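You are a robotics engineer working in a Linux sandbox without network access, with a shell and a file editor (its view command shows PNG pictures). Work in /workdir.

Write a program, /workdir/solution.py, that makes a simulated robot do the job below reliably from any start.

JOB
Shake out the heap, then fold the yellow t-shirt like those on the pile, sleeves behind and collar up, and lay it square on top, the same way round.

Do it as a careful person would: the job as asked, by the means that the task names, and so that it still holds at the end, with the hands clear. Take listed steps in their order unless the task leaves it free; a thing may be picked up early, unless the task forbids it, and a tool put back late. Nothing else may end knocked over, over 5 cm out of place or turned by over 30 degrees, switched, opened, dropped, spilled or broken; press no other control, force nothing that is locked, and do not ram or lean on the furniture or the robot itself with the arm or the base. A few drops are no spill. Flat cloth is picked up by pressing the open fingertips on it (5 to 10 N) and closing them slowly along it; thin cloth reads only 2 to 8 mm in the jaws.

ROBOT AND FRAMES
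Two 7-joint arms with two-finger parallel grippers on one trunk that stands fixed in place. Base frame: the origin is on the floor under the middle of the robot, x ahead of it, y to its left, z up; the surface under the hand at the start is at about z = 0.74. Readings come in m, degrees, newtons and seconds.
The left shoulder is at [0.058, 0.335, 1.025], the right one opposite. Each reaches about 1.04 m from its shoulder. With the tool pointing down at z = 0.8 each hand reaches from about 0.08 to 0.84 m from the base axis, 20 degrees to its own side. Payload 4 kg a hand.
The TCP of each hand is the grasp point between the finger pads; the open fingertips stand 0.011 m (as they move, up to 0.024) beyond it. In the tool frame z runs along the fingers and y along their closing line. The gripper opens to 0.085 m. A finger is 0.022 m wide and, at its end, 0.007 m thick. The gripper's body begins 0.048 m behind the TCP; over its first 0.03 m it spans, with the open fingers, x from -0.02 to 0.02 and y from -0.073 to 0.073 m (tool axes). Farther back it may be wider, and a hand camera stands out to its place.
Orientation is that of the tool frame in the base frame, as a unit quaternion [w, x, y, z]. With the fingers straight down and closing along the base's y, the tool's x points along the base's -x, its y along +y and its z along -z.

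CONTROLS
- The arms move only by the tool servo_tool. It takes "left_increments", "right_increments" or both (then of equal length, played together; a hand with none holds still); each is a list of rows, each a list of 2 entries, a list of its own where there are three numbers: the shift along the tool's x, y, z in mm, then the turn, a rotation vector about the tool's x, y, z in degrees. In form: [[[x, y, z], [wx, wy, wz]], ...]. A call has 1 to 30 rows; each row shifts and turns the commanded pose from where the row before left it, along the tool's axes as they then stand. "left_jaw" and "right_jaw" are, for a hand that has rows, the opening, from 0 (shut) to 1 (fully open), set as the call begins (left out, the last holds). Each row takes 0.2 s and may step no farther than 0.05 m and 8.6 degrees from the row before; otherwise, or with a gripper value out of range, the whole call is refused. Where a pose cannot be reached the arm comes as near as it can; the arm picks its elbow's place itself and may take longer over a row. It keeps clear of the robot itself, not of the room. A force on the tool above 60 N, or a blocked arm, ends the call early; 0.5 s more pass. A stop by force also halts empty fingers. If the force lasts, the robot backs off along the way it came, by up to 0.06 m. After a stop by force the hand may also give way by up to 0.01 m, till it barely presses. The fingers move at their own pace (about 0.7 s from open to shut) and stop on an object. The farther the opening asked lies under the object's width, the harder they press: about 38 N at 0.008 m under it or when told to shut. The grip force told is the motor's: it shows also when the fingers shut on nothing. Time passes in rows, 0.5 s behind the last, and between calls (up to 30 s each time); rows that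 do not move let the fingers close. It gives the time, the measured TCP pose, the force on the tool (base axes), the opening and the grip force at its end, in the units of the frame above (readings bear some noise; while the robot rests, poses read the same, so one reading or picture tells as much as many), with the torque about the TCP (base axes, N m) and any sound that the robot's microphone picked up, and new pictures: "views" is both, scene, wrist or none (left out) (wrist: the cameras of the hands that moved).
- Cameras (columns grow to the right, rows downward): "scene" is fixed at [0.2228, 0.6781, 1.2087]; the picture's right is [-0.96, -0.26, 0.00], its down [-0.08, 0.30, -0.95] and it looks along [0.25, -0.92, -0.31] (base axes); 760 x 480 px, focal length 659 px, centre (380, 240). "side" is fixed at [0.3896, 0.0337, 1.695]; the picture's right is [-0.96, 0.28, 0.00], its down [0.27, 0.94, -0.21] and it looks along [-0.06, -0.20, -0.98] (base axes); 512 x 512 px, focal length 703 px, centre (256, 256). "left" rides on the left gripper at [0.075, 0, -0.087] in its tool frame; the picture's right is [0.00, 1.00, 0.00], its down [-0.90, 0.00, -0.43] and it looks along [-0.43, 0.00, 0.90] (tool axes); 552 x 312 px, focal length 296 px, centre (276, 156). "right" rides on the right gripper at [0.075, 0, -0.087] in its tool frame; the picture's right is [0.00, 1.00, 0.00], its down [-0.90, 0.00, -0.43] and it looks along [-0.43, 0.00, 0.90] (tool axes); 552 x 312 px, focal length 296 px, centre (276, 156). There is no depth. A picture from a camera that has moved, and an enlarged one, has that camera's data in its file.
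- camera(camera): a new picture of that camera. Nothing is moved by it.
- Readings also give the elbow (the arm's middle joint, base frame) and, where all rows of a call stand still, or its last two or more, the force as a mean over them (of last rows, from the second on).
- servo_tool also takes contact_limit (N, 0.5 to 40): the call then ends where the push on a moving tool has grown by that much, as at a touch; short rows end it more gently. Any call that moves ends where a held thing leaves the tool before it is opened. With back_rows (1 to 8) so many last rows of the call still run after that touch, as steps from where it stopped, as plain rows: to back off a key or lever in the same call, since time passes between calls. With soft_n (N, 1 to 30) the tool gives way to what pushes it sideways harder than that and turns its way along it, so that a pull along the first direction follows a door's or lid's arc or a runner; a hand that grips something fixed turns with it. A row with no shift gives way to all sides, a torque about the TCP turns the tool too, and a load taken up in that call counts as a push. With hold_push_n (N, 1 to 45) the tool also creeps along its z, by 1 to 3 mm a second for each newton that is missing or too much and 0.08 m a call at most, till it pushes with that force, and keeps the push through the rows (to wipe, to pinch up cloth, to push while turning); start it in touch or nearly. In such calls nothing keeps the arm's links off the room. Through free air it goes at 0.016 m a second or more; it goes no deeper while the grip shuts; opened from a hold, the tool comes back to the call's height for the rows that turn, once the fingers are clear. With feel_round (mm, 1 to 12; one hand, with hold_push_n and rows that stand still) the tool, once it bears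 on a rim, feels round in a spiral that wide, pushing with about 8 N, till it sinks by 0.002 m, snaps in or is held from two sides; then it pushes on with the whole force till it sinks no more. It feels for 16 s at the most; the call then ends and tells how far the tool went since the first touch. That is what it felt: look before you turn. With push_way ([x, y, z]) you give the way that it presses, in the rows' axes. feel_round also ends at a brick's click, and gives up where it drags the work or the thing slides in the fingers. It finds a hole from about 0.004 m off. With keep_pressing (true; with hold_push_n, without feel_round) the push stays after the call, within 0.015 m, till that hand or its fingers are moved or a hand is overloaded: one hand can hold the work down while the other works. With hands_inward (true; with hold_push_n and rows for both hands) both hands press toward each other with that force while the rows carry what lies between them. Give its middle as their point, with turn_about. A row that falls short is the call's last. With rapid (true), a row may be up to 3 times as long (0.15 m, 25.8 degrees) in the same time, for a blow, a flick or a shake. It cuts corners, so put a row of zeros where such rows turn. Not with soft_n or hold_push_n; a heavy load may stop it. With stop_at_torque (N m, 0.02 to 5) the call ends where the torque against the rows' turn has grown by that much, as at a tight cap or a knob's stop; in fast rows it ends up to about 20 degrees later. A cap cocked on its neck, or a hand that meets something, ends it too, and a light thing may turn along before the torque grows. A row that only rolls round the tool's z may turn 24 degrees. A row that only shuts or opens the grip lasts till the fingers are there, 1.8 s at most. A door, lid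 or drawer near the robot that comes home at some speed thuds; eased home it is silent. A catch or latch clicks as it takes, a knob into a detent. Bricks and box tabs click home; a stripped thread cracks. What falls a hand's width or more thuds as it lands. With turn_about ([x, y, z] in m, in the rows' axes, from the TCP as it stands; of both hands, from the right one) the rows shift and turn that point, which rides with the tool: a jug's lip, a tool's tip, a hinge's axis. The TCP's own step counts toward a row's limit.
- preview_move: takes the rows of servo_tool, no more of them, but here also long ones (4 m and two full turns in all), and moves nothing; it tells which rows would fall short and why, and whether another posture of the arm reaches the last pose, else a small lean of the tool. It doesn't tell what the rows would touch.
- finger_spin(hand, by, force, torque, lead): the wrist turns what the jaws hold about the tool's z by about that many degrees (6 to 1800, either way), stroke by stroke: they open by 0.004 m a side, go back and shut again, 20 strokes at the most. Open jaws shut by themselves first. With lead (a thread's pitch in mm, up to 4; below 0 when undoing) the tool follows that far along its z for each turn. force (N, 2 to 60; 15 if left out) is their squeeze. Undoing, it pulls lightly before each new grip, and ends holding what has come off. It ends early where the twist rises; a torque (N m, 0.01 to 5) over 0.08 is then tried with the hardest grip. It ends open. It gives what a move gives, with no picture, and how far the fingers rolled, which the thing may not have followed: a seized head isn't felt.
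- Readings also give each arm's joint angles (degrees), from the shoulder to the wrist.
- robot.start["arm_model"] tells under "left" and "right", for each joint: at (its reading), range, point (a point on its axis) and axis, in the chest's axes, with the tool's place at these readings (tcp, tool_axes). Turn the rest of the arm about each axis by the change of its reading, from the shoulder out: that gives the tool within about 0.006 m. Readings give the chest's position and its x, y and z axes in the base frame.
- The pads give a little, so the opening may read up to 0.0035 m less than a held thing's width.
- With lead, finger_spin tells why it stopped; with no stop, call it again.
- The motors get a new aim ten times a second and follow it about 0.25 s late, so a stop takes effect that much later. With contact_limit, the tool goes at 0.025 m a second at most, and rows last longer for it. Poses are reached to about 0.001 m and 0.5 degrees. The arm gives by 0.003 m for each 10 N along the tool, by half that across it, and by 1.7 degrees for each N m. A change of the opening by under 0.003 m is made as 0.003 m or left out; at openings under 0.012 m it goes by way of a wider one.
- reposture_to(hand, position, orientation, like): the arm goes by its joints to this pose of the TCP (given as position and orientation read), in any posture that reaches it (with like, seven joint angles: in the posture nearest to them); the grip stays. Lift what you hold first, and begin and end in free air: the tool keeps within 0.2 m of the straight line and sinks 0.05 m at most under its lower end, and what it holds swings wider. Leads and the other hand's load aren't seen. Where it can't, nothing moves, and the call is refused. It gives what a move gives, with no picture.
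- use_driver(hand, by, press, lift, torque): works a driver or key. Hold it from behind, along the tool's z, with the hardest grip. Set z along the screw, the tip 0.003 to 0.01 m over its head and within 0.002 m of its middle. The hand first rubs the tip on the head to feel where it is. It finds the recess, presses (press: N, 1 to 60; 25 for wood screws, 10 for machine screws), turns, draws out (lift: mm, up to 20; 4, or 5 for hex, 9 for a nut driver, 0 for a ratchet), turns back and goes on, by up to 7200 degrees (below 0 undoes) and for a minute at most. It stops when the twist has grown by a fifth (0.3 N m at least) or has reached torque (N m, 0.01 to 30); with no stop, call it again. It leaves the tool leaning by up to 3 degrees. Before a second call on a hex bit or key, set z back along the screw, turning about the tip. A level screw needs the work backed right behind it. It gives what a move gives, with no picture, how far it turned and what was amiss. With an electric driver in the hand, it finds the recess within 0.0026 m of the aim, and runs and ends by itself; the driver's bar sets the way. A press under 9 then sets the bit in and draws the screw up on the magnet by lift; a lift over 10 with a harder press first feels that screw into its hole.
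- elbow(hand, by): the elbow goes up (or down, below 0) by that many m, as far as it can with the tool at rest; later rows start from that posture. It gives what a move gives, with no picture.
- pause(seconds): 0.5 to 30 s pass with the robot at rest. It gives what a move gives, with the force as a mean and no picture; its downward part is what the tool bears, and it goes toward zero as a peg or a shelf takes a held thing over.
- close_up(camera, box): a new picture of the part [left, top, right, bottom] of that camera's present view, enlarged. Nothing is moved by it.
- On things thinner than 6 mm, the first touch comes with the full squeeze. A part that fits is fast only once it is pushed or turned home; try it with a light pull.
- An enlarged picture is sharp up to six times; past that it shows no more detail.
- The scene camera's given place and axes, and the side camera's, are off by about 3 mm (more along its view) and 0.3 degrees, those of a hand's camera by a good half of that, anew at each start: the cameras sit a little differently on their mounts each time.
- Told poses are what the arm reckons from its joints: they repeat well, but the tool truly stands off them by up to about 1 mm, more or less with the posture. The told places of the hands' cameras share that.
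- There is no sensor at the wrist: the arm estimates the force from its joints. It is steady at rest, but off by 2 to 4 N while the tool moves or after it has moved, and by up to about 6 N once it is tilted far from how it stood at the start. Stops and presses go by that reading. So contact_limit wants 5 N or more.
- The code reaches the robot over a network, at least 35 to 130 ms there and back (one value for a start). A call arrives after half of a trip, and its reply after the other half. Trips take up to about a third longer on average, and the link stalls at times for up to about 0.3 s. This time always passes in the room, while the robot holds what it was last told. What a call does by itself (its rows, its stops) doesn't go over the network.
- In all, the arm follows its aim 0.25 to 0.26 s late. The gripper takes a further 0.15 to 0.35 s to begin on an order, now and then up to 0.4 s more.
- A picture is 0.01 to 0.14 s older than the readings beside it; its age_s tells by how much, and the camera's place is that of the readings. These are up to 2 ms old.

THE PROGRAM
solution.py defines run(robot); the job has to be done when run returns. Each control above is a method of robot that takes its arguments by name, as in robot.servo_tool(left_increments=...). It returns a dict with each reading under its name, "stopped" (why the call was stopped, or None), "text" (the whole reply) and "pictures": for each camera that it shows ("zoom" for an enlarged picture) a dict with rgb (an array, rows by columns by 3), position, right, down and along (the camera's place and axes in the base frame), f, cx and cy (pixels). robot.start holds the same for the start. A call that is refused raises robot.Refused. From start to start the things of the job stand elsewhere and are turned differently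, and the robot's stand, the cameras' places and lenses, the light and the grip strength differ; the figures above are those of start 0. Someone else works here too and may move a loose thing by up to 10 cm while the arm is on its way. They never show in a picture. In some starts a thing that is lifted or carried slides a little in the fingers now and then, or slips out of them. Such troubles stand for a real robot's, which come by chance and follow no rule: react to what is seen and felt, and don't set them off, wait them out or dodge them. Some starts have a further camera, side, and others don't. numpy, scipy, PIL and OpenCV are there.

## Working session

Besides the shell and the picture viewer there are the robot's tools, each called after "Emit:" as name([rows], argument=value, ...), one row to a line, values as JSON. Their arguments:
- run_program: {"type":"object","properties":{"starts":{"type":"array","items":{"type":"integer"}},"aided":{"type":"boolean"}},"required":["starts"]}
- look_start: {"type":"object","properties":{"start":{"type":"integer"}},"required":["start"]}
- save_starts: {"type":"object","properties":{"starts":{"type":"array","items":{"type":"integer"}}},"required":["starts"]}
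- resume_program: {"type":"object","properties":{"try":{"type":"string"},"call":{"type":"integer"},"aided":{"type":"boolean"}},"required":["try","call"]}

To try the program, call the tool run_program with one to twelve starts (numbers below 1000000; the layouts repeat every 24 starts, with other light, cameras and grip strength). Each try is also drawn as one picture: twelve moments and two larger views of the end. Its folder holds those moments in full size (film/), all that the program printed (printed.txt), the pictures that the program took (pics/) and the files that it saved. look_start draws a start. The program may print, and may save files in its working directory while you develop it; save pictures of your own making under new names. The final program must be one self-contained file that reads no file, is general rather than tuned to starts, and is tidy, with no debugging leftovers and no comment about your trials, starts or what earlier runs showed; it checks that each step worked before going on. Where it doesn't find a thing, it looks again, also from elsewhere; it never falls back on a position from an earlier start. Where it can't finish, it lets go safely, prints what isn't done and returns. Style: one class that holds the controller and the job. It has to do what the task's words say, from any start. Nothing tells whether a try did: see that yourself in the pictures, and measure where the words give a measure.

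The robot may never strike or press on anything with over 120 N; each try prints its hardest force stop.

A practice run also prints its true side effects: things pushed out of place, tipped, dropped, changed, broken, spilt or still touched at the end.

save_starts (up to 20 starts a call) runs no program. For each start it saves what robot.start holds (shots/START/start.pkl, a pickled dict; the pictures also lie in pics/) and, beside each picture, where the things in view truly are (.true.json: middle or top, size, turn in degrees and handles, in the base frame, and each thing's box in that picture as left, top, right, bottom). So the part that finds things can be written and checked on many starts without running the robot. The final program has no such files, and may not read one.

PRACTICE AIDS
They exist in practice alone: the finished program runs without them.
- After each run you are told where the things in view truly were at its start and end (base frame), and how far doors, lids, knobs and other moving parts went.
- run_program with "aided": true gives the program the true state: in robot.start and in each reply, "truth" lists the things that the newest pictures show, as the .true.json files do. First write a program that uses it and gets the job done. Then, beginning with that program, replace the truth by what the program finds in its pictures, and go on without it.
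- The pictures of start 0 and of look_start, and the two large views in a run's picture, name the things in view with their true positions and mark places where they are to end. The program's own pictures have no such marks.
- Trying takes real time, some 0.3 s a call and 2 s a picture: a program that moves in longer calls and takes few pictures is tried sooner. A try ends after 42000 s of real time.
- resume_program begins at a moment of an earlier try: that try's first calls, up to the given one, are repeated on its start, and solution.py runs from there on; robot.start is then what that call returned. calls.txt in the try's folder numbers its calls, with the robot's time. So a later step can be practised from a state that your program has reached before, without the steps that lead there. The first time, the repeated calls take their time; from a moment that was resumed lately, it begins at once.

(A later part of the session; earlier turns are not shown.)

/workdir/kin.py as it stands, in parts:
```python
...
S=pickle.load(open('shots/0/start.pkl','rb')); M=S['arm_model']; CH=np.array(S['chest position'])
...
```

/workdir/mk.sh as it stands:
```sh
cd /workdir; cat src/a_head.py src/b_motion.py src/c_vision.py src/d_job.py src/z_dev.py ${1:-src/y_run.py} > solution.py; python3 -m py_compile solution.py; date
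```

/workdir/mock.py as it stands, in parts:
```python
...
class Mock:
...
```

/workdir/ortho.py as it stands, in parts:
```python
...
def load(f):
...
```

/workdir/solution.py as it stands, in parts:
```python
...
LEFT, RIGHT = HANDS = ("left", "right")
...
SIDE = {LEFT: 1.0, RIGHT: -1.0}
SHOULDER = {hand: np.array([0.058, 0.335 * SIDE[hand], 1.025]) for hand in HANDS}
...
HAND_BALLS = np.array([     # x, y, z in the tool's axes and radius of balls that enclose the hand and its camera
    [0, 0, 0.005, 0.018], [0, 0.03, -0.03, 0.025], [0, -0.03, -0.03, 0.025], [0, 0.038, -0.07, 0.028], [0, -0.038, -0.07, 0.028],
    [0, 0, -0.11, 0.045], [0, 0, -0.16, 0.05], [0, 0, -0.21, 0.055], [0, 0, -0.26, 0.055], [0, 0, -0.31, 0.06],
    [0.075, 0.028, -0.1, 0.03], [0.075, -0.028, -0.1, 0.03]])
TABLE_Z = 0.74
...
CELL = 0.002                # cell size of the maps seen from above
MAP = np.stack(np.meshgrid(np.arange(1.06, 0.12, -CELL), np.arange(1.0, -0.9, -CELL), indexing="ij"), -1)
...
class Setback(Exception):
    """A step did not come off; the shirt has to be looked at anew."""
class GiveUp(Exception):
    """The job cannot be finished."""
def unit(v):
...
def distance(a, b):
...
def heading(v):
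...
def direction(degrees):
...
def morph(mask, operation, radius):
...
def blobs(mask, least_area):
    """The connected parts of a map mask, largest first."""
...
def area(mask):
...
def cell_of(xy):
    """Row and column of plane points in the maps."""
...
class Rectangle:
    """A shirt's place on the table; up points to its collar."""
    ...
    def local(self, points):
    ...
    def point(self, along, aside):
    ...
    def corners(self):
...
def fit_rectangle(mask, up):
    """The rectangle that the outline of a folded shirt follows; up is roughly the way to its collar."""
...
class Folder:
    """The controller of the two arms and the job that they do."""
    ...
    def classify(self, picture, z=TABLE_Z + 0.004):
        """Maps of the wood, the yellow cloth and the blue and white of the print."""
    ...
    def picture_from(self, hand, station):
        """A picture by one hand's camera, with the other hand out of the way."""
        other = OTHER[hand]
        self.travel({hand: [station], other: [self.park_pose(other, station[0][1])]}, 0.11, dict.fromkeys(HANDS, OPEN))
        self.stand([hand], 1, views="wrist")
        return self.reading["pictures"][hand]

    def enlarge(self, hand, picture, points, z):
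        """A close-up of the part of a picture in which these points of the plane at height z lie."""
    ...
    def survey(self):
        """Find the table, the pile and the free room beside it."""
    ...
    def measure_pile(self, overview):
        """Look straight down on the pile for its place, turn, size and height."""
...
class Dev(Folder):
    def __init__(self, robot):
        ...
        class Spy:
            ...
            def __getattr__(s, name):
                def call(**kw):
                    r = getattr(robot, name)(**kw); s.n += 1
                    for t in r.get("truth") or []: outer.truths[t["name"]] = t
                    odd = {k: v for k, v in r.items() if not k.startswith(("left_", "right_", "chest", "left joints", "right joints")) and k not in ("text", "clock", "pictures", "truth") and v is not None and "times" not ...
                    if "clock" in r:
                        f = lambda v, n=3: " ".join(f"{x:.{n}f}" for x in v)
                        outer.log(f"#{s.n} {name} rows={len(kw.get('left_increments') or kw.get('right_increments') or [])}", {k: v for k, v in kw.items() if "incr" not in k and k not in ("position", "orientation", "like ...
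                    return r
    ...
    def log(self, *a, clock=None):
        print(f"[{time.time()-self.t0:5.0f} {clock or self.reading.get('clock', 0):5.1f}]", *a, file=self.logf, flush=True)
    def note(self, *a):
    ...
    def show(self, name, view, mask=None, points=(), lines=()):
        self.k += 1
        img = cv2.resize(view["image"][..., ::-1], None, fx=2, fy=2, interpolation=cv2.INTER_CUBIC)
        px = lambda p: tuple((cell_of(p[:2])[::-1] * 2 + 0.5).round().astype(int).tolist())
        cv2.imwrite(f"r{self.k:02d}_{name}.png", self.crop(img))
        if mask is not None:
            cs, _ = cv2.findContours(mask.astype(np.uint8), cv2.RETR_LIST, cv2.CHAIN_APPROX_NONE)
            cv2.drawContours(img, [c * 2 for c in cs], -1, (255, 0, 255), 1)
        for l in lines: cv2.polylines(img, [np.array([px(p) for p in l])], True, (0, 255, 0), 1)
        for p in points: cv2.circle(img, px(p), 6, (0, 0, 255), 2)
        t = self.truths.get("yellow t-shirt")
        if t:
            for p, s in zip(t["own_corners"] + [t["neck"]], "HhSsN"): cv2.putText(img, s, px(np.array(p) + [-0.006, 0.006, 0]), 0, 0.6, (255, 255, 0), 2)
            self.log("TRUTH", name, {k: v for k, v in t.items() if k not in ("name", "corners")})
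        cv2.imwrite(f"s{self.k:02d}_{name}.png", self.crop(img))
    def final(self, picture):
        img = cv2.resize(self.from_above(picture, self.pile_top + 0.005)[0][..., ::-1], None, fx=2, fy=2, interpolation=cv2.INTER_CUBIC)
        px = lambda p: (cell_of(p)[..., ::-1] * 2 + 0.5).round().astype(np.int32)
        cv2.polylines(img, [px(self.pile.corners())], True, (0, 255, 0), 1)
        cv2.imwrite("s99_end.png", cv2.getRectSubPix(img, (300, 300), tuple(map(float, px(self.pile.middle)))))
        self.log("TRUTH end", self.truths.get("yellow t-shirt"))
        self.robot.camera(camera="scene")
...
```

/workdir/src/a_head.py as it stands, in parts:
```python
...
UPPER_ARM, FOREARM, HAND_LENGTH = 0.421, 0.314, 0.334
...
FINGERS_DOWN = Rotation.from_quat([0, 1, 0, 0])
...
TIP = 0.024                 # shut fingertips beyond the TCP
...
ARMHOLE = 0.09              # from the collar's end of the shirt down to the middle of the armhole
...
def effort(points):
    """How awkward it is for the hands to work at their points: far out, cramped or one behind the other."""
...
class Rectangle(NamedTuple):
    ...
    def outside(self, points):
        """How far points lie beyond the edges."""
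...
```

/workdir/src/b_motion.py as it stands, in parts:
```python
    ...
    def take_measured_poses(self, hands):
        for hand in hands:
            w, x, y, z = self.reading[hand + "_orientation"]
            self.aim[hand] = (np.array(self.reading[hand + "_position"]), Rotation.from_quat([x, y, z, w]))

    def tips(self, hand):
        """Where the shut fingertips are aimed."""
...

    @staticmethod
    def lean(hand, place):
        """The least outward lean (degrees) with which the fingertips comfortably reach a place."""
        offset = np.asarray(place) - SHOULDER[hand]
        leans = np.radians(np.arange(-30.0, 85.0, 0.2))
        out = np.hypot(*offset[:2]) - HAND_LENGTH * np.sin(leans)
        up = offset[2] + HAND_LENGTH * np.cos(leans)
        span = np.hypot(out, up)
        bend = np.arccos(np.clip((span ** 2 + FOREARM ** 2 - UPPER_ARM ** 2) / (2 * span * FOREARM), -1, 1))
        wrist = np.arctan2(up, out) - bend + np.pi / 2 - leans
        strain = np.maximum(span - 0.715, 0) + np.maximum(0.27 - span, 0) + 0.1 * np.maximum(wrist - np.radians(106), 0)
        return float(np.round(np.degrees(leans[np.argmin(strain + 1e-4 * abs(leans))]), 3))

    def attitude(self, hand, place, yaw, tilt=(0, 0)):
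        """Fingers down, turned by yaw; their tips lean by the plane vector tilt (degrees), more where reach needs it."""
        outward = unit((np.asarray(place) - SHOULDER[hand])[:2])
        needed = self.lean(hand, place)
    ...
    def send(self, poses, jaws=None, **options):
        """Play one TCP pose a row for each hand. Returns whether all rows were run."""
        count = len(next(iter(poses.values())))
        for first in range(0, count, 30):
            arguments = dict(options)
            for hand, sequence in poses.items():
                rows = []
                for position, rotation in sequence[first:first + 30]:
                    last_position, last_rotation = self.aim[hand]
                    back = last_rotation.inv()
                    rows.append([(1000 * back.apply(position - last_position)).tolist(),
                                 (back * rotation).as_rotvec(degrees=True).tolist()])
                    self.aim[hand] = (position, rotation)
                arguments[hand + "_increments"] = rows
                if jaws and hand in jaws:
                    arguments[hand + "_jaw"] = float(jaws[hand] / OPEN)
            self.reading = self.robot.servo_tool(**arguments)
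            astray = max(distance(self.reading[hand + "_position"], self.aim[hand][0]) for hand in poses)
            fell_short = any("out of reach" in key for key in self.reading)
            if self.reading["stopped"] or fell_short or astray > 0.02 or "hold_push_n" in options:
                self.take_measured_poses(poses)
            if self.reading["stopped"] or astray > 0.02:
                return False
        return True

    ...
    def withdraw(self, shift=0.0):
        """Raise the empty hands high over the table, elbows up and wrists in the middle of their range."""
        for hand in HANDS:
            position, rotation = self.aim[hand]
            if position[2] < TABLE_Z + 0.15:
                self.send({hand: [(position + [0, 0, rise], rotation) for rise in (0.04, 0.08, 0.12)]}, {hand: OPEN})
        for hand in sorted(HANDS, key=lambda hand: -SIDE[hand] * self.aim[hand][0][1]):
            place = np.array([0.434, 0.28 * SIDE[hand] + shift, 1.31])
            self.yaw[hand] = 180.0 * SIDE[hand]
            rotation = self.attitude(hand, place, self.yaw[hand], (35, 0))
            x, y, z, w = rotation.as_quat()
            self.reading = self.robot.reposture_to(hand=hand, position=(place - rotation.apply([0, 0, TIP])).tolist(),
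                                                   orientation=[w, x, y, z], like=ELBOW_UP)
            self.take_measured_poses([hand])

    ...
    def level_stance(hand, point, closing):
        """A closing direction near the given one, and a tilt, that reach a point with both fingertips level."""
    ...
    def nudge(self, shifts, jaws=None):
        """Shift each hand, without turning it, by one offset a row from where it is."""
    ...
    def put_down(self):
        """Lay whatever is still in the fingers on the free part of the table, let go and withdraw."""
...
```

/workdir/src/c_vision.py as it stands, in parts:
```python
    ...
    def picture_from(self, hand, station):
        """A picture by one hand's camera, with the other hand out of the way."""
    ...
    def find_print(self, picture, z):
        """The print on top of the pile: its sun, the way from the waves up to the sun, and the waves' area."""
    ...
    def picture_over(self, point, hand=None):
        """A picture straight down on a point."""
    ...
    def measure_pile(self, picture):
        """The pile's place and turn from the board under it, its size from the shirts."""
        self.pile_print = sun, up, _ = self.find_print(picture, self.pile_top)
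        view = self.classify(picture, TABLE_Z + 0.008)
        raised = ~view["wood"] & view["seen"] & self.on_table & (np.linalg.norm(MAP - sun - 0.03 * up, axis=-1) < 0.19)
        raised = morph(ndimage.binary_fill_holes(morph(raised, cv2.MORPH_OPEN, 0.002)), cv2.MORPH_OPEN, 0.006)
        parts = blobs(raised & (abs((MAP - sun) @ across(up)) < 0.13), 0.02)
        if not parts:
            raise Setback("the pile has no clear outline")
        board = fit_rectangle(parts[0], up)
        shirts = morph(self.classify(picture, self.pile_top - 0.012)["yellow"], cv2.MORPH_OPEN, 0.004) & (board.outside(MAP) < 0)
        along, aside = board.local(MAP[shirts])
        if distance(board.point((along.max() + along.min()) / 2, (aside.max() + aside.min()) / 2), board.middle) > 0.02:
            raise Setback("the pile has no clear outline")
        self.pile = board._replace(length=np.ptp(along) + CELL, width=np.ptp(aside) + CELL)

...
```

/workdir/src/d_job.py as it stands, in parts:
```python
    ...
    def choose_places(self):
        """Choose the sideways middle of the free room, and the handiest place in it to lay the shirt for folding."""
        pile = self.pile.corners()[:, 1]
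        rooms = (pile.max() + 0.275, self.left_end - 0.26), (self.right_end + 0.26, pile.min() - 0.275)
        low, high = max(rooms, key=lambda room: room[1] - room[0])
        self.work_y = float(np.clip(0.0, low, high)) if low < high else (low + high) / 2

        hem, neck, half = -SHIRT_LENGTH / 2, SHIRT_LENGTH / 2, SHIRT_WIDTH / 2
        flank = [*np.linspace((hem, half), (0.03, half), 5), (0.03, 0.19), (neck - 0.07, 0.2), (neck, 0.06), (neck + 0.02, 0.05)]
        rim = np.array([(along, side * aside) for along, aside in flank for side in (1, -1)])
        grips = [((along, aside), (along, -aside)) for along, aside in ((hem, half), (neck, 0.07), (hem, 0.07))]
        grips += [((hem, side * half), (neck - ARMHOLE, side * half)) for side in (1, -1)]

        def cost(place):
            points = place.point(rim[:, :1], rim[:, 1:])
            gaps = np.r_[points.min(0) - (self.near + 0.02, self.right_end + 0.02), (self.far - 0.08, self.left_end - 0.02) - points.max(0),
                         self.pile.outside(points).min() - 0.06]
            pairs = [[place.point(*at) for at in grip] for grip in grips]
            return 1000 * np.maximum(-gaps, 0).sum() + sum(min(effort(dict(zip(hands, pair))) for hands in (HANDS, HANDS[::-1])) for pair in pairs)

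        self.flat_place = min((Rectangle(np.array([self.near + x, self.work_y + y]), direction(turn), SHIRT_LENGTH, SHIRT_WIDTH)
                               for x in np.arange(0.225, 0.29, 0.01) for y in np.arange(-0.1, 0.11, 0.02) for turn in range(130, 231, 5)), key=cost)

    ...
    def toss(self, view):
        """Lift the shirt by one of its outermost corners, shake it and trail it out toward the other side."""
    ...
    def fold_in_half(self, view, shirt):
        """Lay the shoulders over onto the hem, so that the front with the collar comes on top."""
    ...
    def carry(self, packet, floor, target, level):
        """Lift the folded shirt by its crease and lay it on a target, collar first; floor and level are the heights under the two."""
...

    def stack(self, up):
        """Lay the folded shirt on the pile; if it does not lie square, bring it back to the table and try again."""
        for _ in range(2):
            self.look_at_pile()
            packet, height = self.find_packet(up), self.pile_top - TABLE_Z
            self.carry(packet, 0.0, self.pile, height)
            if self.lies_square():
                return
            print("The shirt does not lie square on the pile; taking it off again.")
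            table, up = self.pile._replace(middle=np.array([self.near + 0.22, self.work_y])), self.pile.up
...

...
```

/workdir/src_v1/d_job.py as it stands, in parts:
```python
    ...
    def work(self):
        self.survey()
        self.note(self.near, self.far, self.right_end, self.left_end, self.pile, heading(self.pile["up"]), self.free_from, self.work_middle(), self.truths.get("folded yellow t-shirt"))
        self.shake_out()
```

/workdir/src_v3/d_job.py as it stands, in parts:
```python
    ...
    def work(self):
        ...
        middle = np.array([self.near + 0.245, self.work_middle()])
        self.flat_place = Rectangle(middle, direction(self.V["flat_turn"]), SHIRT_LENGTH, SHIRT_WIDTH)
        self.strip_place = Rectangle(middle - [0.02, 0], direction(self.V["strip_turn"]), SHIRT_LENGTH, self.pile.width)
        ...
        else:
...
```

```bash
cd /workdir && python3 - <<'E'
d=open('src/d_job.py').read()
d=d[:d.index('    def stack(self, up):')]+'''    def stack(self, up, last_attempt):
        """Lay the folded shirt on the pile; if it does not lie square, bring it back to the table and try again."""
        for last in (False, last_attempt):
            self.look_at_pile()
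            packet, height = self.find_packet(up), self.pile_top - TABLE_Z
            self.carry(packet, 0.0, self.pile, height)
            if self.lies_square():
                return
            if last:
                raise GiveUp("the shirt lies on the pile, but not neatly")
            print("The shirt does not lie square on the pile; taking it off again.")
            table, up = self.pile._replace(middle=np.array([self.near + 0.22, self.work_y])), self.pile.up
            self.carry(packet._replace(middle=self.pile.middle, up=self.pile.up), height, table, 0.0)
        raise Setback("the shirt does not come to lie square on the pile")

    # ------------------------------------------------------------------ the job

    def work(self, attempts=3):
        for attempt in range(1, attempts + 1):
            try:
                self.survey()
                view, shirt = self.shake_out()
                for side in (1, -1):
                    view, shirt = self.fold_side(view, shirt, side)
                self.stack(self.fold_in_half(view, shirt), attempt == attempts)
                return
            except (Setback, ValueError, self.robot.Refused) as setback:
                print("Beginning anew:", setback)
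                self.put_down()
        raise GiveUp("the shirt is not folded and not on the pile")
'''
open('src/d_job.py','w').write(d)
b=open('src/b_motion.py').read()
b=b.replace('''            self.yaw[hand] = 180.0 * SIDE[hand]
            rotation = self.attitude(hand, place, self.yaw[hand], (35, 0))
''','''            if distance(self.tips(hand), place) < 0.005:
                continue
            self.yaw[hand] = 180.0 * SIDE[hand]
            rotation = self.attitude(hand, place, self.yaw[hand], (35, 0))
''')
open('src/b_motion.py','w').write(b)
E
cat > src/y_final.py <<'E'


def run(robot):
    folder = Folder(robot)
    try:
        folder.work()
    except (GiveUp, robot.Refused) as reason:
        with contextlib.suppress(robot.Refused):
            folder.put_down()
        print("Not done:", reason)
E
cat > src/z_dev.py <<'E'

import time, builtins
class Dev(Folder):
    V = {}
    def __init__(self, robot):
        self.t0 = time.time(); self.k = 0; self.truths = {}; self.view = None
        self.logf = open("log.txt", "w")
        self.reading = robot.start
        outer = self
        globals()["print"] = lambda *a: outer.log("PRINT", *a)
        class Spy:
            start = robot.start; Refused = robot.Refused; n = 0
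            def __getattr__(s, name):
                def call(**kw):
                    r = getattr(robot, name)(**kw); s.n += 1
                    for t in r.get("truth") or []: outer.truths[t["name"]] = t
                    odd = {k: str(v)[:60] for k, v in r.items() if not k.startswith(("left_", "right_", "chest", "left joints", "right joints", "stopped in")) and k not in ("text", "clock", "pictures", "truth") and v is not None and "times" not in k}
                    if "clock" in r:
                        f = lambda v, n=3: " ".join(f"{x:.{n}f}" for x in v)
                        outer.log(f"#{s.n} {name} rows={len(kw.get('left_increments') or kw.get('right_increments') or [])}", {k: v for k, v in kw.items() if "incr" not in k and "jaw" not in k and k not in ("position", "orientation", "like")}, *[f"| {h[0]} {f(r[h+'_position'],4)} F {f(r[h+'_contact_force'],1)} w {r[h+'_width']*1000:.1f}" for h in HANDS if h + "_increments" in kw], ("ODD " + str(odd)) if odd else "", clock=r["clock"])
                    return r
                return call
        super().__init__(Spy())
    def log(self, *a, clock=None):
        builtins.print(f"[{time.time()-self.t0:5.0f} {clock or self.reading.get('clock', 0):5.1f}]", *a, file=self.logf, flush=True)
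    def note(self, *a):
        self.log("NOTE", *[f"R({x.middle.round(3)} {heading(x.up):.1f} L{x.length:.3f} W{x.width:.3f})" if isinstance(x, Rectangle) else np.round(x, 3) if isinstance(x, (np.ndarray, float)) else x for x in a])
    def choose_places(self):
        super().choose_places()
        if "flat_turn" in self.V: self.flat_place = self.flat_place._replace(up=direction(self.V["flat_turn"]))
        self.note(self.near, self.far, self.right_end, self.left_end, self.pile, self.pile_top, self.work_y, self.flat_place)
    def look_at_pile(self):
        super().look_at_pile(); self.note("pile", self.pile, "call", self.robot.n)
    def look(self):
        self.view = super().look(); self.show("look"); return self.view
    def find_hem(self, view, laid):
        shirt = super().find_hem(view, laid); self.note("hem", shirt)
        if self.V.pop("toss_first", 0):
            self.toss(view); view.update(self.look()); return self.find_hem(view, None)
        return shirt
    def shake_out(self):
        r = super().shake_out(); self.note("flat", r[1], "call", self.robot.n); return r
    def fold_side(self, *a):
        r = super().fold_side(*a); self.note("side", r[1], "strip", fit_rectangle(r[0]["shirt"], r[1].up), "call", self.robot.n); return r
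    def find_packet(self, up):
        try: p = super().find_packet(up)
        finally: self.note("packet fit", fit_rectangle(self.view["shirt"], up), area(self.view["blue"]))
        self.note("packet", p); return p
    def stretch(self, *a):
        s = super().stretch(*a); self.note("span", s); return s
    def share_out(self, points, closing, goals):
        import sys
        if len(points) == 2 and sys._getframe(1).f_code.co_name in self.V.get("one_hand", ()): return None
        return super().share_out(points, closing, goals)
    def pinch(self, points, closing, *a, **k):
        st = {h: self.level_stance(h, p, closing) for h, p in points.items()}
        self.log("PINCH", {h[0]: (points[h].round(3).tolist(), round(l - heading(closing)), round(float(np.linalg.norm(t)))) for h, (l, t) in st.items()})
        self.show("look", points.values(), again=True)
        r = super().pinch(points, closing, *a, **k)
        self.note("held", [self.reading[h + "_width"] for h in r], "RETRY" * any(distance(r[h], points[h]) > 1e-4 for h in r))
        return r
    def show(self, name, points=(), again=False):
        self.k += not again; view = self.view
        img = cv2.resize(view["image"][..., ::-1], None, fx=2, fy=2, interpolation=cv2.INTER_CUBIC)
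        px = lambda p: tuple((cell_of(p[:2])[::-1] * 2 + 0.5).round().astype(int).tolist())
        cs, _ = cv2.findContours(view["shirt"].astype(np.uint8), cv2.RETR_LIST, cv2.CHAIN_APPROX_NONE)
        cv2.drawContours(img, [c * 2 for c in cs], -1, (255, 0, 255), 1)
        for p in points: cv2.circle(img, px(p), 6, (0, 0, 255), 2)
        t = self.truths.get("yellow t-shirt")
        if t:
            for p, s in zip(t["own_corners"] + [t["neck"]], "HhSsN"): cv2.putText(img, s, px(np.array(p) + [-0.006, 0.006, 0]), 0, 0.6, (255, 255, 0), 2)
            if not again: self.log("TRUTH", self.k, {k: v for k, v in t.items() if k not in ("name", "corners")})
        c = (cell_of(MAP[view["shirt"]].min(0) / 2 + MAP[view["shirt"]].max(0) / 2)[::-1] * 2).tolist()
        cv2.imwrite(f"s{self.k:02d}.png", cv2.getRectSubPix(img, (540, 540), tuple(c)))
    def lies_square(self):
        ok = super().lies_square()
        picture = self.reading["pictures"][LEFT if self.pile.middle[1] > 0.1 else RIGHT]
        try:
            sun, up, waves = self.find_print(picture, self.pile_top + 0.025)
            cloth = blobs(morph(self.classify(picture, self.pile_top + 0.01)["yellow"], cv2.MORPH_OPEN, 0.002), 0)[0]
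            self.note("square", ok, "sun", np.array(self.pile.local(sun)) - self.pile.local(self.pile_print[0]), "turn", heading(up) - heading(self.pile_print[1]), "waves", waves / self.pile_print[2], "over", self.pile.outside(MAP[cloth]).max())
        except Setback: self.note("square: no print")
        self.log("TRUTH end", self.truths.get("yellow t-shirt"))
        pic = self.enlarge(LEFT if self.pile.middle[1] > 0.1 else RIGHT, picture, self.pile._replace(length=0.26, width=0.26).corners(), self.pile_top)
        a, b = np.meshgrid(np.arange(.15, -.15, -.3 / 540), np.arange(.15, -.15, -.3 / 540), indexing="ij")
        o = np.dstack([self.pile.point(a[..., None], b[..., None]), np.full(a.shape, self.pile_top + 0.015)]) - pic["position"]; d = o @ pic["along"]
        im = cv2.remap(pic["rgb"][..., ::-1].copy(), (pic["cx"] + pic["f"] * (o @ pic["right"]) / d - .5).astype("f"), (pic["cy"] + pic["f"] * (o @ pic["down"]) / d - .5).astype("f"), cv2.INTER_CUBIC)
        cv2.rectangle(im, (108, 90), (432, 450), (0, 255, 0), 1)
        self.k += 1; cv2.imwrite(f"s{self.k:02d}_end.png", im)
        if self.V.pop("reject_once", 0): return False
        return ok

def dev_run(robot, V):
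    d = Dev(robot); d.V = dict(V); d.note("variant", V)
    globals().update({k: v for k, v in V.items() if k.isupper()})
    try:
        d.work(V.get("attempts", 3))
    except Exception:
        import traceback
        d.log(traceback.format_exc()); builtins.print(traceback.format_exc()[-80:])
E
cat > src/y_run.py <<'E'

def run(robot):
    dev_run(robot, {})
E
cat > gen.py <<'E'
import pickle
def gen(VS):
    st={s:pickle.load(open(f'shots/{s}/start.pkl','rb'))['left_position'] for s in VS}
    open('src/y_gen.py','w').write(f'''
STARTS = {st}
VARIANTS = {VS}

def run(robot):
    dev_run(robot, VARIANTS[min(STARTS, key=lambda s: distance(STARTS[s], robot.start["left_position"]))])
''')
E
cat > off.py <<'E'
"""offline: rebuild views of earlier runs"""
import pickle, glob, re, numpy as np, cv2, os
from ortho import load
import solution as S
def folder(run):
    l=[l for l in open(f'/workdir/runs/{run}/log.txt') if 'NOTE' in l and 'R([' in l][0].split('NOTE')[1]
    v=[float(x) for x in re.findall(r'-?\d+\.\d*',l)]
    f=S.Folder.__new__(S.Folder); f.near,f.far,f.right_end,f.left_end=v[:4]
    f.pile=S.Rectangle(np.array(v[4:6]),S.direction(v[6]),v[7],v[8]); f.pile_top=v[9]; f.work_y=v[10]
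    x,y=S.MAP[...,0],S.MAP[...,1]; f.on_table=(x>f.near)&(x<f.far)&(y>f.right_end)&(y<f.left_end)
    return f
def looks(run):
    """(number, wide picture, [zooms])"""
    out=[]
    for p in sorted(glob.glob(f'/workdir/runs/{run}/pics/*.png')):
        n=int(os.path.basename(p)[:3])
        if n<8 or 'scene' in p or 'side' in p: continue
        if 'zoom' in p:
            if out: out[-1][2].append(p)
        else: out.append((n,p,[]))
    return out
def fmt(x): return f"R({x.middle.round(3)} {S.heading(x.up):.1f} L{x.length:.3f} W{x.width:.3f})"
def true_pile(s):
    import json
    T=[t for f in glob.glob(f'/workdir/shots/{s%24}/pics/*.true.json') for t in json.load(open(f))['things'] if 'folded' in t['name']]
    p=max(T,key=lambda t:t['centre'][2]); return S.Rectangle(np.array(p['centre'][:2]),S.direction(p['yaw']+90),0.199,0.18)
E
sh mk.sh && cat > t11.py <<'E'
from off import *
import time
seen=set()
for r in sorted(glob.glob('runs/01[012]_*'))[::-1]:
    run=r[5:]; s=int(run.split('start')[1]); f=folder(run); P=sorted(glob.glob(f'{r}/pics/*right.png')); T=true_pile(s)
    f.measure_pile(load(P[2])); out=[run,'err',np.round(T.local(f.pile.middle),3),round(S.heading(f.pile.up)-S.heading(T.up),1),round(f.pile.length,3),round(f.pile.width,3),'print',np.round(f.pile.local(f.pile_print[0]),3),round(S.heading(f.pile_print[1])-S.heading(T.up)),round(f.pile_print[2],4)]
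    if s not in seen:
        seen.add(s); t=time.time(); f.choose_places(); out+=['|',round(f.near,2),round(f.work_y,3),np.round(f.flat_place.middle-[f.near,0],3),round(S.heading(f.flat_place.up)),round(time.time()-t,1)]
    print(*out)
E
python3 t11.py
```

```text
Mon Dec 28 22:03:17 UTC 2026
012_start8 err [ 0.003 -0.006] 1.7 0.188 0.176 print [-0.038  0.011] 2 0.003 | 0.31 0.109 [0.235 0.109] 145 0.3
012_start6 err [ 0.001 -0.   ] -0.3 0.185 0.173 print [-0.032 -0.004] 1 0.0026 | 0.21 0.077 [0.255 0.097] 135 0.3
012_start4 err [ 0.004 -0.006] 1.6 0.184 0.174 print [-0.033  0.004] 1 0.0025 | 0.36 0.095 [0.235 0.115] 145 0.3
012_start3 err [0.005 0.002] -0.8 0.188 0.176 print [-0.033 -0.004] 0 0.0026 | 0.31 0.124 [0.235 0.124] 145 0.3
012_start21 err [0.004 0.004] -1.1 0.185 0.174 print [-0.041  0.   ] 3 0.003 | 0.21 0.11 [0.235 0.07 ] -155 0.3
012_start2 err [0.003 0.003] -0.3 0.185 0.173 print [-0.033 -0.004] 1 0.0026 | 0.31 0.079 [0.235 0.079] 145 0.3
012_start18 err [0.005 0.004] -1.0 0.186 0.173 print [-0.037 -0.001] 1 0.0028 | 0.31 0.106 [0.245 0.126] 140 0.3
012_start16 err [0.004 0.002] -0.4 0.187 0.174 print [-0.034 -0.004] 1 0.0026 | 0.36 0.062 [0.235 0.062] 145 0.3
012_start13 err [0.003 0.   ] -0.8 0.185 0.173 print [-0.033 -0.004] 0 0.0026 | 0.21 0.098 [0.255 0.098] 135 0.3
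012_start12 err [0.005 0.003] -1.0 0.186 0.172 print [-0.034 -0.004] 0 0.0026 | 0.26 0.115 [0.245 0.135] 140 0.3
011_start8 err [ 0.003 -0.005] 1.7 0.187 0.177 print [-0.038  0.01 ] 2 0.003
011_start6 err [ 0.001 -0.   ] -0.4 0.185 0.173 print [-0.033 -0.004] 0 0.0026
011_start4 err [ 0.004 -0.006] 1.7 0.184 0.174 print [-0.033  0.004] 0 0.0025
011_start3 err [0.005 0.002] -0.8 0.189 0.175 print [-0.034 -0.003] 1 0.0026
011_start2 err [0.003 0.003] -0.3 0.185 0.173 print [-0.033 -0.004] 1 0.0026
011_start16 err [0.004 0.002] -0.2 0.187 0.174 print [-0.034 -0.004] 1 0.0026
011_start13 err [0.003 0.001] -0.8 0.185 0.172 print [-0.033 -0.004] 0 0.0026
011_start12 err [0.005 0.003] -1.2 0.186 0.172 print [-0.034 -0.003] 0 0.0027
010_start8 err [ 0.003 -0.006] 1.7 0.187 0.176 print [-0.038  0.01 ] 2 0.003
010_start6 err [ 0.001 -0.   ] -0.3 0.185 0.172 print [-0.033 -0.004] 0 0.0026
010_start5 err [0.003 0.   ] -1.3 0.187 0.174 print [-0.032 -0.004] 0 0.0025 | 0.36 0.0 [ 0.235 -0.04 ] -145 0.3
010_start4 err [ 0.004 -0.012] 1.7 0.185 0.175 print [-0.033  0.01 ] 1 0.0025
010_start3 err [0.005 0.002] -0.9 0.189 0.176 print [-0.034 -0.004] 0 0.0026
010_start21 err [0.005 0.004] -1.1 0.186 0.175 print [-0.041  0.   ] 4 0.003
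010_start2 err [0.003 0.003] -0.3 0.185 0.173 print [-0.033 -0.004] 1 0.0026
010_start18 err [0.005 0.004] -0.9 0.187 0.173 print [-0.036 -0.001] 1 0.0028
010_start16 err [0.004 0.002] -0.3 0.187 0.174 print [-0.034 -0.004] 1 0.0026
010_start14 err [0.003 0.   ] -0.5 0.184 0.174 print [-0.039  0.001] 2 0.003 | 0.41 0.417 [0.235 0.357] 155 0.3
010_start13 err [0.003 0.001] -0.9 0.185 0.172 print [-0.033 -0.004] 0 0.0026
010_start12 err [0.005 0.003] -0.9 0.186 0.172 print [-0.034 -0.004] 1 0.0027
```

```bash
cd /workdir && python3 - <<'E'
c=open('src/c_vision.py').read()
old=c[c.index('        if distance(board.point((along.max()'):c.index('    def look_at_pile')]
new='''        middle = board.point((along.max() + along.min()) / 2, (aside.max() + aside.min()) / 2)
        if distance(middle, board.middle) > 0.02:
            raise Setback("the pile has no clear outline")
        self.pile = Rectangle((middle + board.middle) / 2, board.up, np.ptp(along) + CELL, np.ptp(aside) + CELL)

'''
c=c.replace(old,new).replace("""The pile's place and turn from the board under it, its size from the shirts.""","""The pile's place, turn and size, from the outlines of its shirts and of the board under them.""")
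open('src/c_vision.py','w').write(c)
E
sh mk.sh; python3 t11.py | grep '|' | cut -c1-60
cat > mk_mock.py <<'E'
import sys,os,pickle,numpy as np,cv2,json,glob
sys.path.insert(0,'/workdir'); os.chdir('/workdir')
from mock import *
import solution as S, off
def poly(R,P):
    m=np.zeros(S.MAP.shape[:2],np.uint8); cv2.fillPoly(m,[np.array([S.cell_of(R.point(*p))[::-1] for p in P]).round().astype(np.int32)],1)
    return dict(shirt=m>0,blue=m>9,image=np.dstack([m*200]*3))
def tee(R,sides=()):
    h=R.length/2
    full=[(-h,.143),(h-.155,.145),(h-.16,.185),(h-.095,.21),(h-.04,.145),(h,.05),(h-.01,0)]; st=[(-h,.087),(h-.02,.087),(h,.05),(h-.01,0)]
    return poly(R,(st if 1 in sides else full)+[(a,-b) for a,b in (st if -1 in sides else full)[::-1]])
GEO={5:(.36,-.782,.286),14:(.41,-.238,.824),4:(.362,-.48,.58),16:(.36,-.584,.482),21:(.214,-.532,.534),6:(.21,-.534,.538),13:(.212,-.586,.484),12:(.262,-.482,.58),8:(.312,-.456,.532),0:(.21,-.53,.53),1:(.21,-.53,.53),11:(.21,-.53,.53),15:(.21,-.48,.48),20:(.31,-.48,.48),17:(.26,-.48,.48),10:(.26,-.5,.5),9:(.31,-.6,.45),19:(.36,-.48,.48),22:(.36,-.53,.53)}
for s in map(int,sys.argv[1:]):
    os.chdir('/workdir'); m=Mock([]); m.render=lambda h:{}; T=off.true_pile(s); near,right,left=GEO.get(s,(.31,-.53,.53))
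    heap=[t for f in glob.glob(f'shots/{s}/pics/*.true.json') for t in json.load(open(f))['things'] if t['name']=='yellow t-shirt'][0]
    os.makedirs('/tmp/mock',exist_ok=True); os.chdir('/tmp/mock')
    d=S.Dev(m); d.V={}; n=[0]; low=[9,None]; wall=[-9]
    send=d.send
    def spy(poses,*a,**k):
        for h,seq in poses.items():
            for p,R in seq:
                b=p+R.apply(S.HAND_BALLS[1:,:3]); r=S.HAND_BALLS[1:,3]; g=np.maximum(b[:,2]-r-0.789,T.outside(b[:,:2])-r).min(); g=min(g,(b[:,2]-r-.74).min()+.01)
                if g<low[0]: low[:]=g,(n[0],h)
                wall[0]=max(wall[0],(b[:,0]+r).max()-near-.572)
        return send(poses,*a,**k)
    d.send=spy
    def survey():
        d.withdraw(); d.near,d.far,d.right_end,d.left_end,d.pile,d.pile_top=near,near+.572,right,left,T._replace(length=.186,width=.174),.789
        hand='left' if T.middle[1]>.1 else 'right'; d.picture_over(T.middle+[0,.16 if T.middle[1]<S.SHOULDER[hand][1] else -.16],hand); d.picture_over(T.middle); d.choose_places()
    d.survey=survey; d.measure_pile=lambda p:None; d.lies_square=lambda:bool(d.picture_over(T.middle)) or True
    second=lambda:S.Rectangle(np.array([d.near+.17,d.work_y]),S.direction(177),.385,.285)
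    def look():
        y=d.work_y; hand='left' if y>0 else 'right'; y=np.clip(y,S.SHOULDER[hand][1]-.22,S.SHOULDER[hand][1]+.22)
        d.picture_from(hand,(np.array([max(d.near+0.075,0.32),y,1.32]),180.0*S.SIDE[hand],(30,0))); n[0]+=1; p=d.flat_place
        v=[None,lambda:tee(second()),lambda:tee(second()),lambda:tee(p),lambda:tee(p,(1,)),lambda:tee(p,(1,-1)),lambda:tee(S.Rectangle(p.point(-.105,0),-p.up,.2,.17),(1,-1))][n[0]]()
        if n[0]==6: v['blue']=v['shirt']
        d.view=v; return v
    oc=np.array(heap['own_corners'])[:,:2]
    d.find_corners=lambda m:[(c+.01*S.unit(c-heap['centre'][:2]),S.unit(c-heap['centre'][:2]),.01) for c in oc[2:]]
    d.follow=lambda fr,*a:fr
    d.look=look; d.find_hem=lambda v,l=None: None if n[0]==1 else second() if n[0]==2 else d.flat_place
    try: d.work(1); res='ok'
    except Exception as e: import traceback; res=traceback.format_exc()[-160:]
    L=open('log.txt').read().splitlines()
    P=[eval(l.split('PINCH')[1]) for l in L if 'PINCH' in l]
    print(s,res,round(m.clock),round(S.heading(d.flat_place.up)),'gap',round(low[0],3),low[1],'wall',round(wall[0],3),' '.join('/'.join(f"{v[1]}:{v[2]}" for v in p.values()) for p in P),*[l[13:] for l in L if 'PRINT' in l],flush=True)
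E
cat > mk_run.sh <<'E'
timeout 570 python3 mk_mock.py "$@" 2>&1 | cut -c1-220 | awk '/^IK/{n++; if(n<2)print; next}{print $0, (n?"(IK x" n ")":""); n=0}'
E
sh mk_run.sh 0 1 2 3 4 5 9 14 19 22
```

```text
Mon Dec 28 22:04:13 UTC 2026
012_start8 err [ 0.003 -0.002] 1.7 0.188 0.176 print [-0.037
012_start6 err [-0.    -0.001] -0.3 0.185 0.173 print [-0.03
012_start4 err [ 0.002 -0.004] 1.6 0.184 0.174 print [-0.032
012_start3 err [0.003 0.002] -0.8 0.188 0.176 print [-0.032 
012_start21 err [0.003 0.003] -1.1 0.185 0.174 print [-0.04 
012_start2 err [0.002 0.003] -0.3 0.185 0.173 print [-0.032 
012_start18 err [0.003 0.003] -1.0 0.186 0.173 print [-0.035
012_start16 err [0.002 0.001] -0.4 0.187 0.174 print [-0.032
012_start13 err [ 0.001 -0.   ] -0.8 0.185 0.173 print [-0.0
012_start12 err [0.003 0.002] -1.0 0.186 0.172 print [-0.032
010_start5 err [0.002 0.   ] -1.3 0.187 0.174 print [-0.031 
010_start14 err [ 0.002 -0.   ] -0.5 0.184 0.174 print [-0.0
0 ok 116 135 gap 0.018 (2, 'right') wall 0.014 0:0/0:0 0:0/0:0 0:0/0:0 0:0/10:18 0:0/0:0 0:0/0:0 
1 ok 117 140 gap 0.005 (3, 'right') wall 0.01 0:0/0:0 0:0/0:0 0:0/0:0 0:0/20:18 0:0/0:0 0:0 
IK left [0.73  0.036 0.783] 0.004 0.9 [-164.  -85. -175.    2.  -20.   96.  -71.]
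2 ok 116 145 gap 0.01 (3, 'right') wall -0.017 0:0/0:0 0:0/0:0 0:0/0:0 0:0/30:27 0:0/0:0 0:0 (IK x4)
IK left [0.729 0.081 0.803] 0.003 0.7 [-168.  -83. -175.    2.  -19.  100.  -70.]
3 ok 118 145 gap 0.015 (2, 'right') wall -0.012 0:0/0:0 0:0/0:0 0:0/0:0 0:0/30:33 0:0/0:0 0:0/0:0 (IK x3)
IK left [0.773 0.068 0.783] 0.003 0.7 [  16.   86.  134.    2. -149.   92.  -70.]
4 ok 117 145 gap 0.012 (1, 'right') wall -0.033 0:0/0:0 0:3/0:0 0:0/0:0 0:0/40:36 0:0/0:0 0:0/0:0 (IK x26)
IK right [ 0.776 -0.     0.783] 0.004 0.8 [  20.   85.   93.    2. -109.   86.  -73.]
5 ok 117 -145 gap 0.017 (1, 'right') wall -0.041 0:12/0:0 0:0/0:0 0:0/-30:30 0:0/0:0 0:0/0:0 0:0 (IK x5)
IK left [0.728 0.008 0.838] 0.005 1.0 [-163.  -80. -175.    2.  -21.   97.  -75.]
9 ok 117 145 gap 0.028 (2, 'right') wall -0.02 0:0/0:0 0:0/0:0 0:0/0:0 0:0/30:21 0:0/0:0 0:0 (IK x2)
IK left [0.73  0.399 0.924] 0.005 1.0 [ -10.   74.   92.    2. -105.  114.  -59.]
14 ok 119 155 gap 0.004 (2, 'right') wall -0.041 0:0/-60:45 30:45/0:6 0:0/30:33 0:0 0:18/0:0 0:0/0:27 (IK x46)
IK left [0.73  0.153 0.892] 0.003 0.7 [-173.  -76. -171.    2.  -23.  108.  -65.]
19 ok 118 145 gap 0.022 (3, 'right') wall -0.027 0:0/-10:9 0:6/0:0 0:0/0:0 0:0/50:39 0:0/0:0 0:0/0:0 (IK x16)
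IK left [0.774 0.054 0.783] 0.004 1.0 [  17.   85.  129.    2. -144.   91.  -71.]
22 ok 118 145 gap 0.025 (1, 'right') wall -0.034 0:0/0:0 0:0/0:0 0:0/0:0 0:0/40:33 0:0/0:0 0:0/0:0 (IK x25)
```

```bash
cd /workdir && for s in 4 8 12 18 6; do echo $s $(grep PINCH runs/012_start$s/log.txt | sed 's/.*PINCH//' | python3 -c "
import sys
print(' '.join('/'.join(f'{v[1]}:{v[2]}' for v in eval(l).values()) for l in sys.stdin))"); done; grep -h "out of reach" runs/012_*/log.txt | sed 's/.*#//' | cut -c1-30,120-260 | head -20; grep -n "def nudge" -A4 src/b_motion.py
```

```text
4 0:0/0:0 0:0/0:0 -10:27/0:0 0:0/0:0 0:0/0:0
8 0:0/0:0 0:0/0:0 0:18/0:0
12 0:0/0:0 0:0/0:0 0:0/0:0 0:0/0:0
18 0:0/0:0 0:0/0:0 0:18/0:0 0:0/0:0 0:0/0:0 0:0/10:15
6 0:0/0:0 0:0/0:0 0:0/0:0 0:0/0:0 0:0/0:0 0:0/0:0
71 servo_tool rows=3 {} | l 0. {'right hand out of reach, approached as far as the arm can': 'row 2 (row 2: joint 4 at its end (1 is at the shoulder); short by 0.024 m and
71 servo_tool rows=6 {} | l 0.{'right hand out of reach, approached as far as the arm can': 'row 3 (row 3: joint 4 at its end (1 is at the shoulder); short by 0.006 m and 
71 servo_tool rows=3 {} | l 0.'right hand out of reach, approached as far as the arm can': 'row 2 (row 2: joint 4 at its end (1 is at the shoulder); short by 0.035 m and 0
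222:    def nudge(self, shifts, jaws=None):
223-        """Shift each hand, without turning it, by one offset a row from where it is."""
224-        self.send({hand: [(self.aim[hand][0] + shift, self.aim[hand][1]) for shift in rows] for hand, rows in shifts.items()}, jaws)
225-
226-    def pinch(self, points, closing, goals, bite, inside, height=0.004):
```

```bash
cd /workdir && python3 - <<'E'
b=open('src/b_motion.py').read()
i,j=b.index('    @staticmethod\n    def lean('),b.index('    @staticmethod\n    def clearance')
b=b[:i]+'''    @staticmethod
    def attitude(hand, place, yaw, tilt=(0, 0)):
        """Fingers down, turned by yaw; their tips lean by the plane vector tilt (degrees), and out or in as far as reach needs."""
        offset = np.asarray(place) - SHOULDER[hand]
        outward, leans = unit(offset[:2]), np.radians(np.arange(-200, 400) * 0.2)
        tilts = np.radians(tilt) + leans[:, None] * outward
        angles = np.linalg.norm(tilts, axis=1)
        wrists = offset - HAND_LENGTH * np.c_[tilts * np.sinc(angles / np.pi)[:, None], -np.cos(angles)]
        span = np.linalg.norm(wrists, axis=1)
        bend = np.arccos(np.clip((span ** 2 + FOREARM ** 2 - UPPER_ARM ** 2) / (2 * span * FOREARM), -1, 1))
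        kink = np.arctan2(wrists[:, 2], wrists[:, :2] @ outward) - bend + np.pi / 2 - tilts @ outward
        strain = np.maximum(span - 0.715, 0) + np.maximum(0.27 - span, 0) + 0.1 * np.maximum(kink - np.radians(106), 0)
        x, y = tilts[np.argmin(strain + 1e-4 * abs(leans))]
        return Rotation.from_rotvec([y, -x, 0]) * Rotation.from_euler("z", yaw, degrees=True) * FINGERS_DOWN

'''+b[j:]
i,j=b.index('    def nudge('),b.index('    def pinch(')
b=b[:i]+'''    def nudge(self, shifts, jaws=None):
        """Shift the fingertips by one offset a row from where they are, turning the hands only as far as reach needs."""
        poses = {}
        for hand, rows in shifts.items():
            start, rotation = self.tips(hand), self.aim[hand][1]
            fingers = rotation.apply([0, 0, 1])
            tilt = unit(fingers[:2]) * np.degrees(np.arccos(min(-fingers[2], 1)))
            relative = self.attitude(hand, start, 0, tilt).inv() * rotation
            turns = [self.attitude(hand, start + shift, 0, tilt) * relative for shift in rows]
            poses[hand] = [(start + shift - turn.apply([0, 0, TIP]), turn) for shift, turn in zip(rows, turns)]
        self.send(poses, jaws)

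'''+b[j:]
open('src/b_motion.py','w').write(b)
E
sh mk.sh; sh mk_run.sh 0 1 2 3 4 5 9 14 19 21 22
```

```text
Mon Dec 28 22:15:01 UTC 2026
0 ok 116 135 gap 0.018 (2, 'right') wall 0.014 0:0/0:0 0:0/0:0 0:0/0:0 0:0/10:18 0:0/0:0 0:0/0:0 
1 ok 116 140 gap 0.005 (3, 'right') wall 0.01 0:0/0:0 0:0/0:0 0:0/0:0 0:0/20:18 0:0/0:0 0:0 
2 ok 116 145 gap 0.01 (3, 'right') wall -0.017 0:0/0:0 0:0/0:0 0:0/0:0 0:0/30:27 0:0/0:0 0:0 
3 ok 118 145 gap 0.015 (2, 'right') wall -0.012 0:0/0:0 0:0/0:0 0:0/0:0 0:0/30:33 0:0/0:0 0:0/0:0 
4 ok 117 145 gap 0.012 (1, 'right') wall -0.033 0:0/0:0 0:3/0:0 0:0/0:0 0:0/40:36 0:0/0:0 0:0/0:0 
5 ok 117 -145 gap 0.017 (1, 'right') wall -0.041 0:12/0:0 0:0/0:0 0:0/-30:30 0:0/0:0 0:0/0:0 0:0 
9 ok 117 145 gap 0.028 (2, 'right') wall -0.02 0:0/0:0 0:0/0:0 0:0/0:0 0:0/30:21 0:0/0:0 0:0 
14 ok 120 155 gap 0.004 (2, 'right') wall -0.041 0:0/-60:45 30:45/0:6 0:0/30:33 0:0 0:18/0:0 0:0/0:27 
19 ok 117 145 gap 0.022 (3, 'right') wall -0.027 0:0/-10:9 0:6/0:0 0:0/0:0 0:0/50:39 0:0/0:0 0:0/0:0 
21 ok 117 -155 gap 0.035 (3, 'right') wall 0.0 0:0/0:0 0:0/0:0 0:0/0:0 0:0/0:0 0:0/0:0 0:0/0:0 
22 ok 118 145 gap 0.025 (1, 'right') wall -0.034 0:0/0:0 0:0/0:0 0:0/0:0 0:0/40:33 0:0/0:0 0:0/0:0 
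```

```bash
cd /workdir && python3 - <<'E'
d=open('src/d_job.py').read()
old=d[d.index('        grips = [((along, aside), (along, -aside))'):d.index('        def cost(place):')]
new='''        releases = [((hem, aside), (hem, -aside)) for aside in (half, 0.07)]
        pinches = [((neck, 0.07), (neck, -0.07))] + [((hem, side * half), (neck - ARMHOLE, side * half)) for side in (1, -1)]

'''
d=d.replace(old,new)
d=d.replace('''            pairs = [[place.point(*at) for at in grip] for grip in grips]
            return 1000 * np.maximum(-gaps, 0).sum() + sum(min(effort(dict(zip(hands, pair))) for hands in (HANDS, HANDS[::-1])) for pair in pairs)
''','''            efforts = [min(effort({LEFT: place.point(*first), RIGHT: place.point(*second)}) for first, second in (grip, grip[::-1]))
                       for grip in releases + pinches]
            return 1000 * np.maximum(-gaps, 0).sum() + 0.25 * sum(efforts[:len(releases)]) + sum(efforts[len(releases):])
''')
open('src/d_job.py','w').write(d)
E
sh mk.sh; sh mk_run.sh 0 1 2 3 4 5 7 9 10 11 14 15 19 21 22
```

```text
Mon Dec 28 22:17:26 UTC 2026
0 ok 118 -135 gap 0.017 (5, 'right') wall 0.001 0:0/0:0 0:0/0:0 0:0/0:0 0:0/0:0 0:0/0:0 0:0/0:0 
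1 ok 116 -130 gap 0.021 (5, 'right') wall -0.006 0:0/0:0 0:0/0:0 0:0/0:0 0:0/0:0 0:0/0:0 0:0/0:0 
2 ok 117 -130 gap 0.021 (5, 'right') wall -0.016 0:0/0:0 0:0/0:0 0:0/-10:18 0:0/0:0 0:0/0:0 0:0/0:0 
3 ok 119 -130 gap 0.028 (5, 'right') wall -0.016 0:0/0:0 0:0/0:0 0:0/0:12 0:0/0:0 0:0/0:0 0:0/0:3 
4 ok 118 -130 gap 0.012 (1, 'right') wall -0.028 0:0/0:0 0:3/0:0 0:0/-20:21 0:0/0:0 0:0/0:0 0:0/10:15 
5 ok 117 130 gap 0.017 (1, 'right') wall -0.036 0:12/0:0 0:0/0:0 0:0/0:0 0:0/40:21 0:0/0:0 0:0 
7 r/solution.py", line 1023, in work 
    raise GiveUp("the shirt is not folded and not on the pile") 
solution.GiveUp: the shirt is not folded and not on the pile 
 123 -130 gap 0.029 (3, 'right') wall -0.048 0:0/0:0 0:0/0:0 0:42/0:0 0:0/0:0 0:39/0:0  PRINT Beginning anew: zero-size array to reduction operation maximum which has no identity 
9 ok 118 -130 gap 0.028 (5, 'right') wall -0.017 0:0/0:0 0:0/0:0 0:0/-10:18 0:0/0:0 0:0/0:0 0:0/0:0 
10 ok 117 -130 gap 0.028 (5, 'right') wall -0.005 0:0/0:0 0:0/0:0 0:0/0:0 0:0/0:0 0:0/0:0 0:0/0:0 
11 ok 118 -140 gap 0.031 (3, 'right') wall -0.004 0:0/0:0 0:0/0:0 0:0/0:0 0:0/0:0 0:0/0:0 0:0/0:0 
14 ok 126 -135 gap 0.018 (3, 'right') wall -0.041 0:0/-60:45 0:0/-60:45 0:27/-10:24 0:33/0:0 0:0 0:0/-70:57 
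15 ~~~~~~~~~~~~~~~~~~~~~~~~~~~~~~~~~~~~~~~~~~~~~~~~~~~~~~~~~~~~~~~~~~~~~~~~~~~~~~~~~~~~~~~~~~~~~~~~~~~~~~~~~~~~~~~~~~~~~^^^^^^ 
IndexError: list index out of range 
 127 -130 gap 0.038 (3, 'right') wall -0.026 0:0 0:0/0:0 0:24/0:0 0:6/0:0 0:21/0:0 0:0/0:21  PRINT Shaking out anew: the arms would meet 
IK left [0.36  0.673 1.084] 0.03 6.7 [-175.  -36.  -88.   85.  -36.   89.  104.]
19 ok 118 -130 gap 0.022 (5, 'right') wall -0.026 0:0/-10:9 0:6/0:0 0:0/-10:21 0:0/0:0 0:0/0:0 30:18 (IK x1)
21 ok 117 -130 gap 0.034 (5, 'right') wall -0.006 0:0/0:0 0:0/0:0 0:0/0:0 0:0/0:0 0:0/0:0 0:0/0:0 
22 ok 118 -140 gap 0.025 (1, 'right') wall -0.034 0:0/0:0 0:0/0:0 0:0/-10:24 0:0/0:0 0:0/0:0 0:0/10:6 
```

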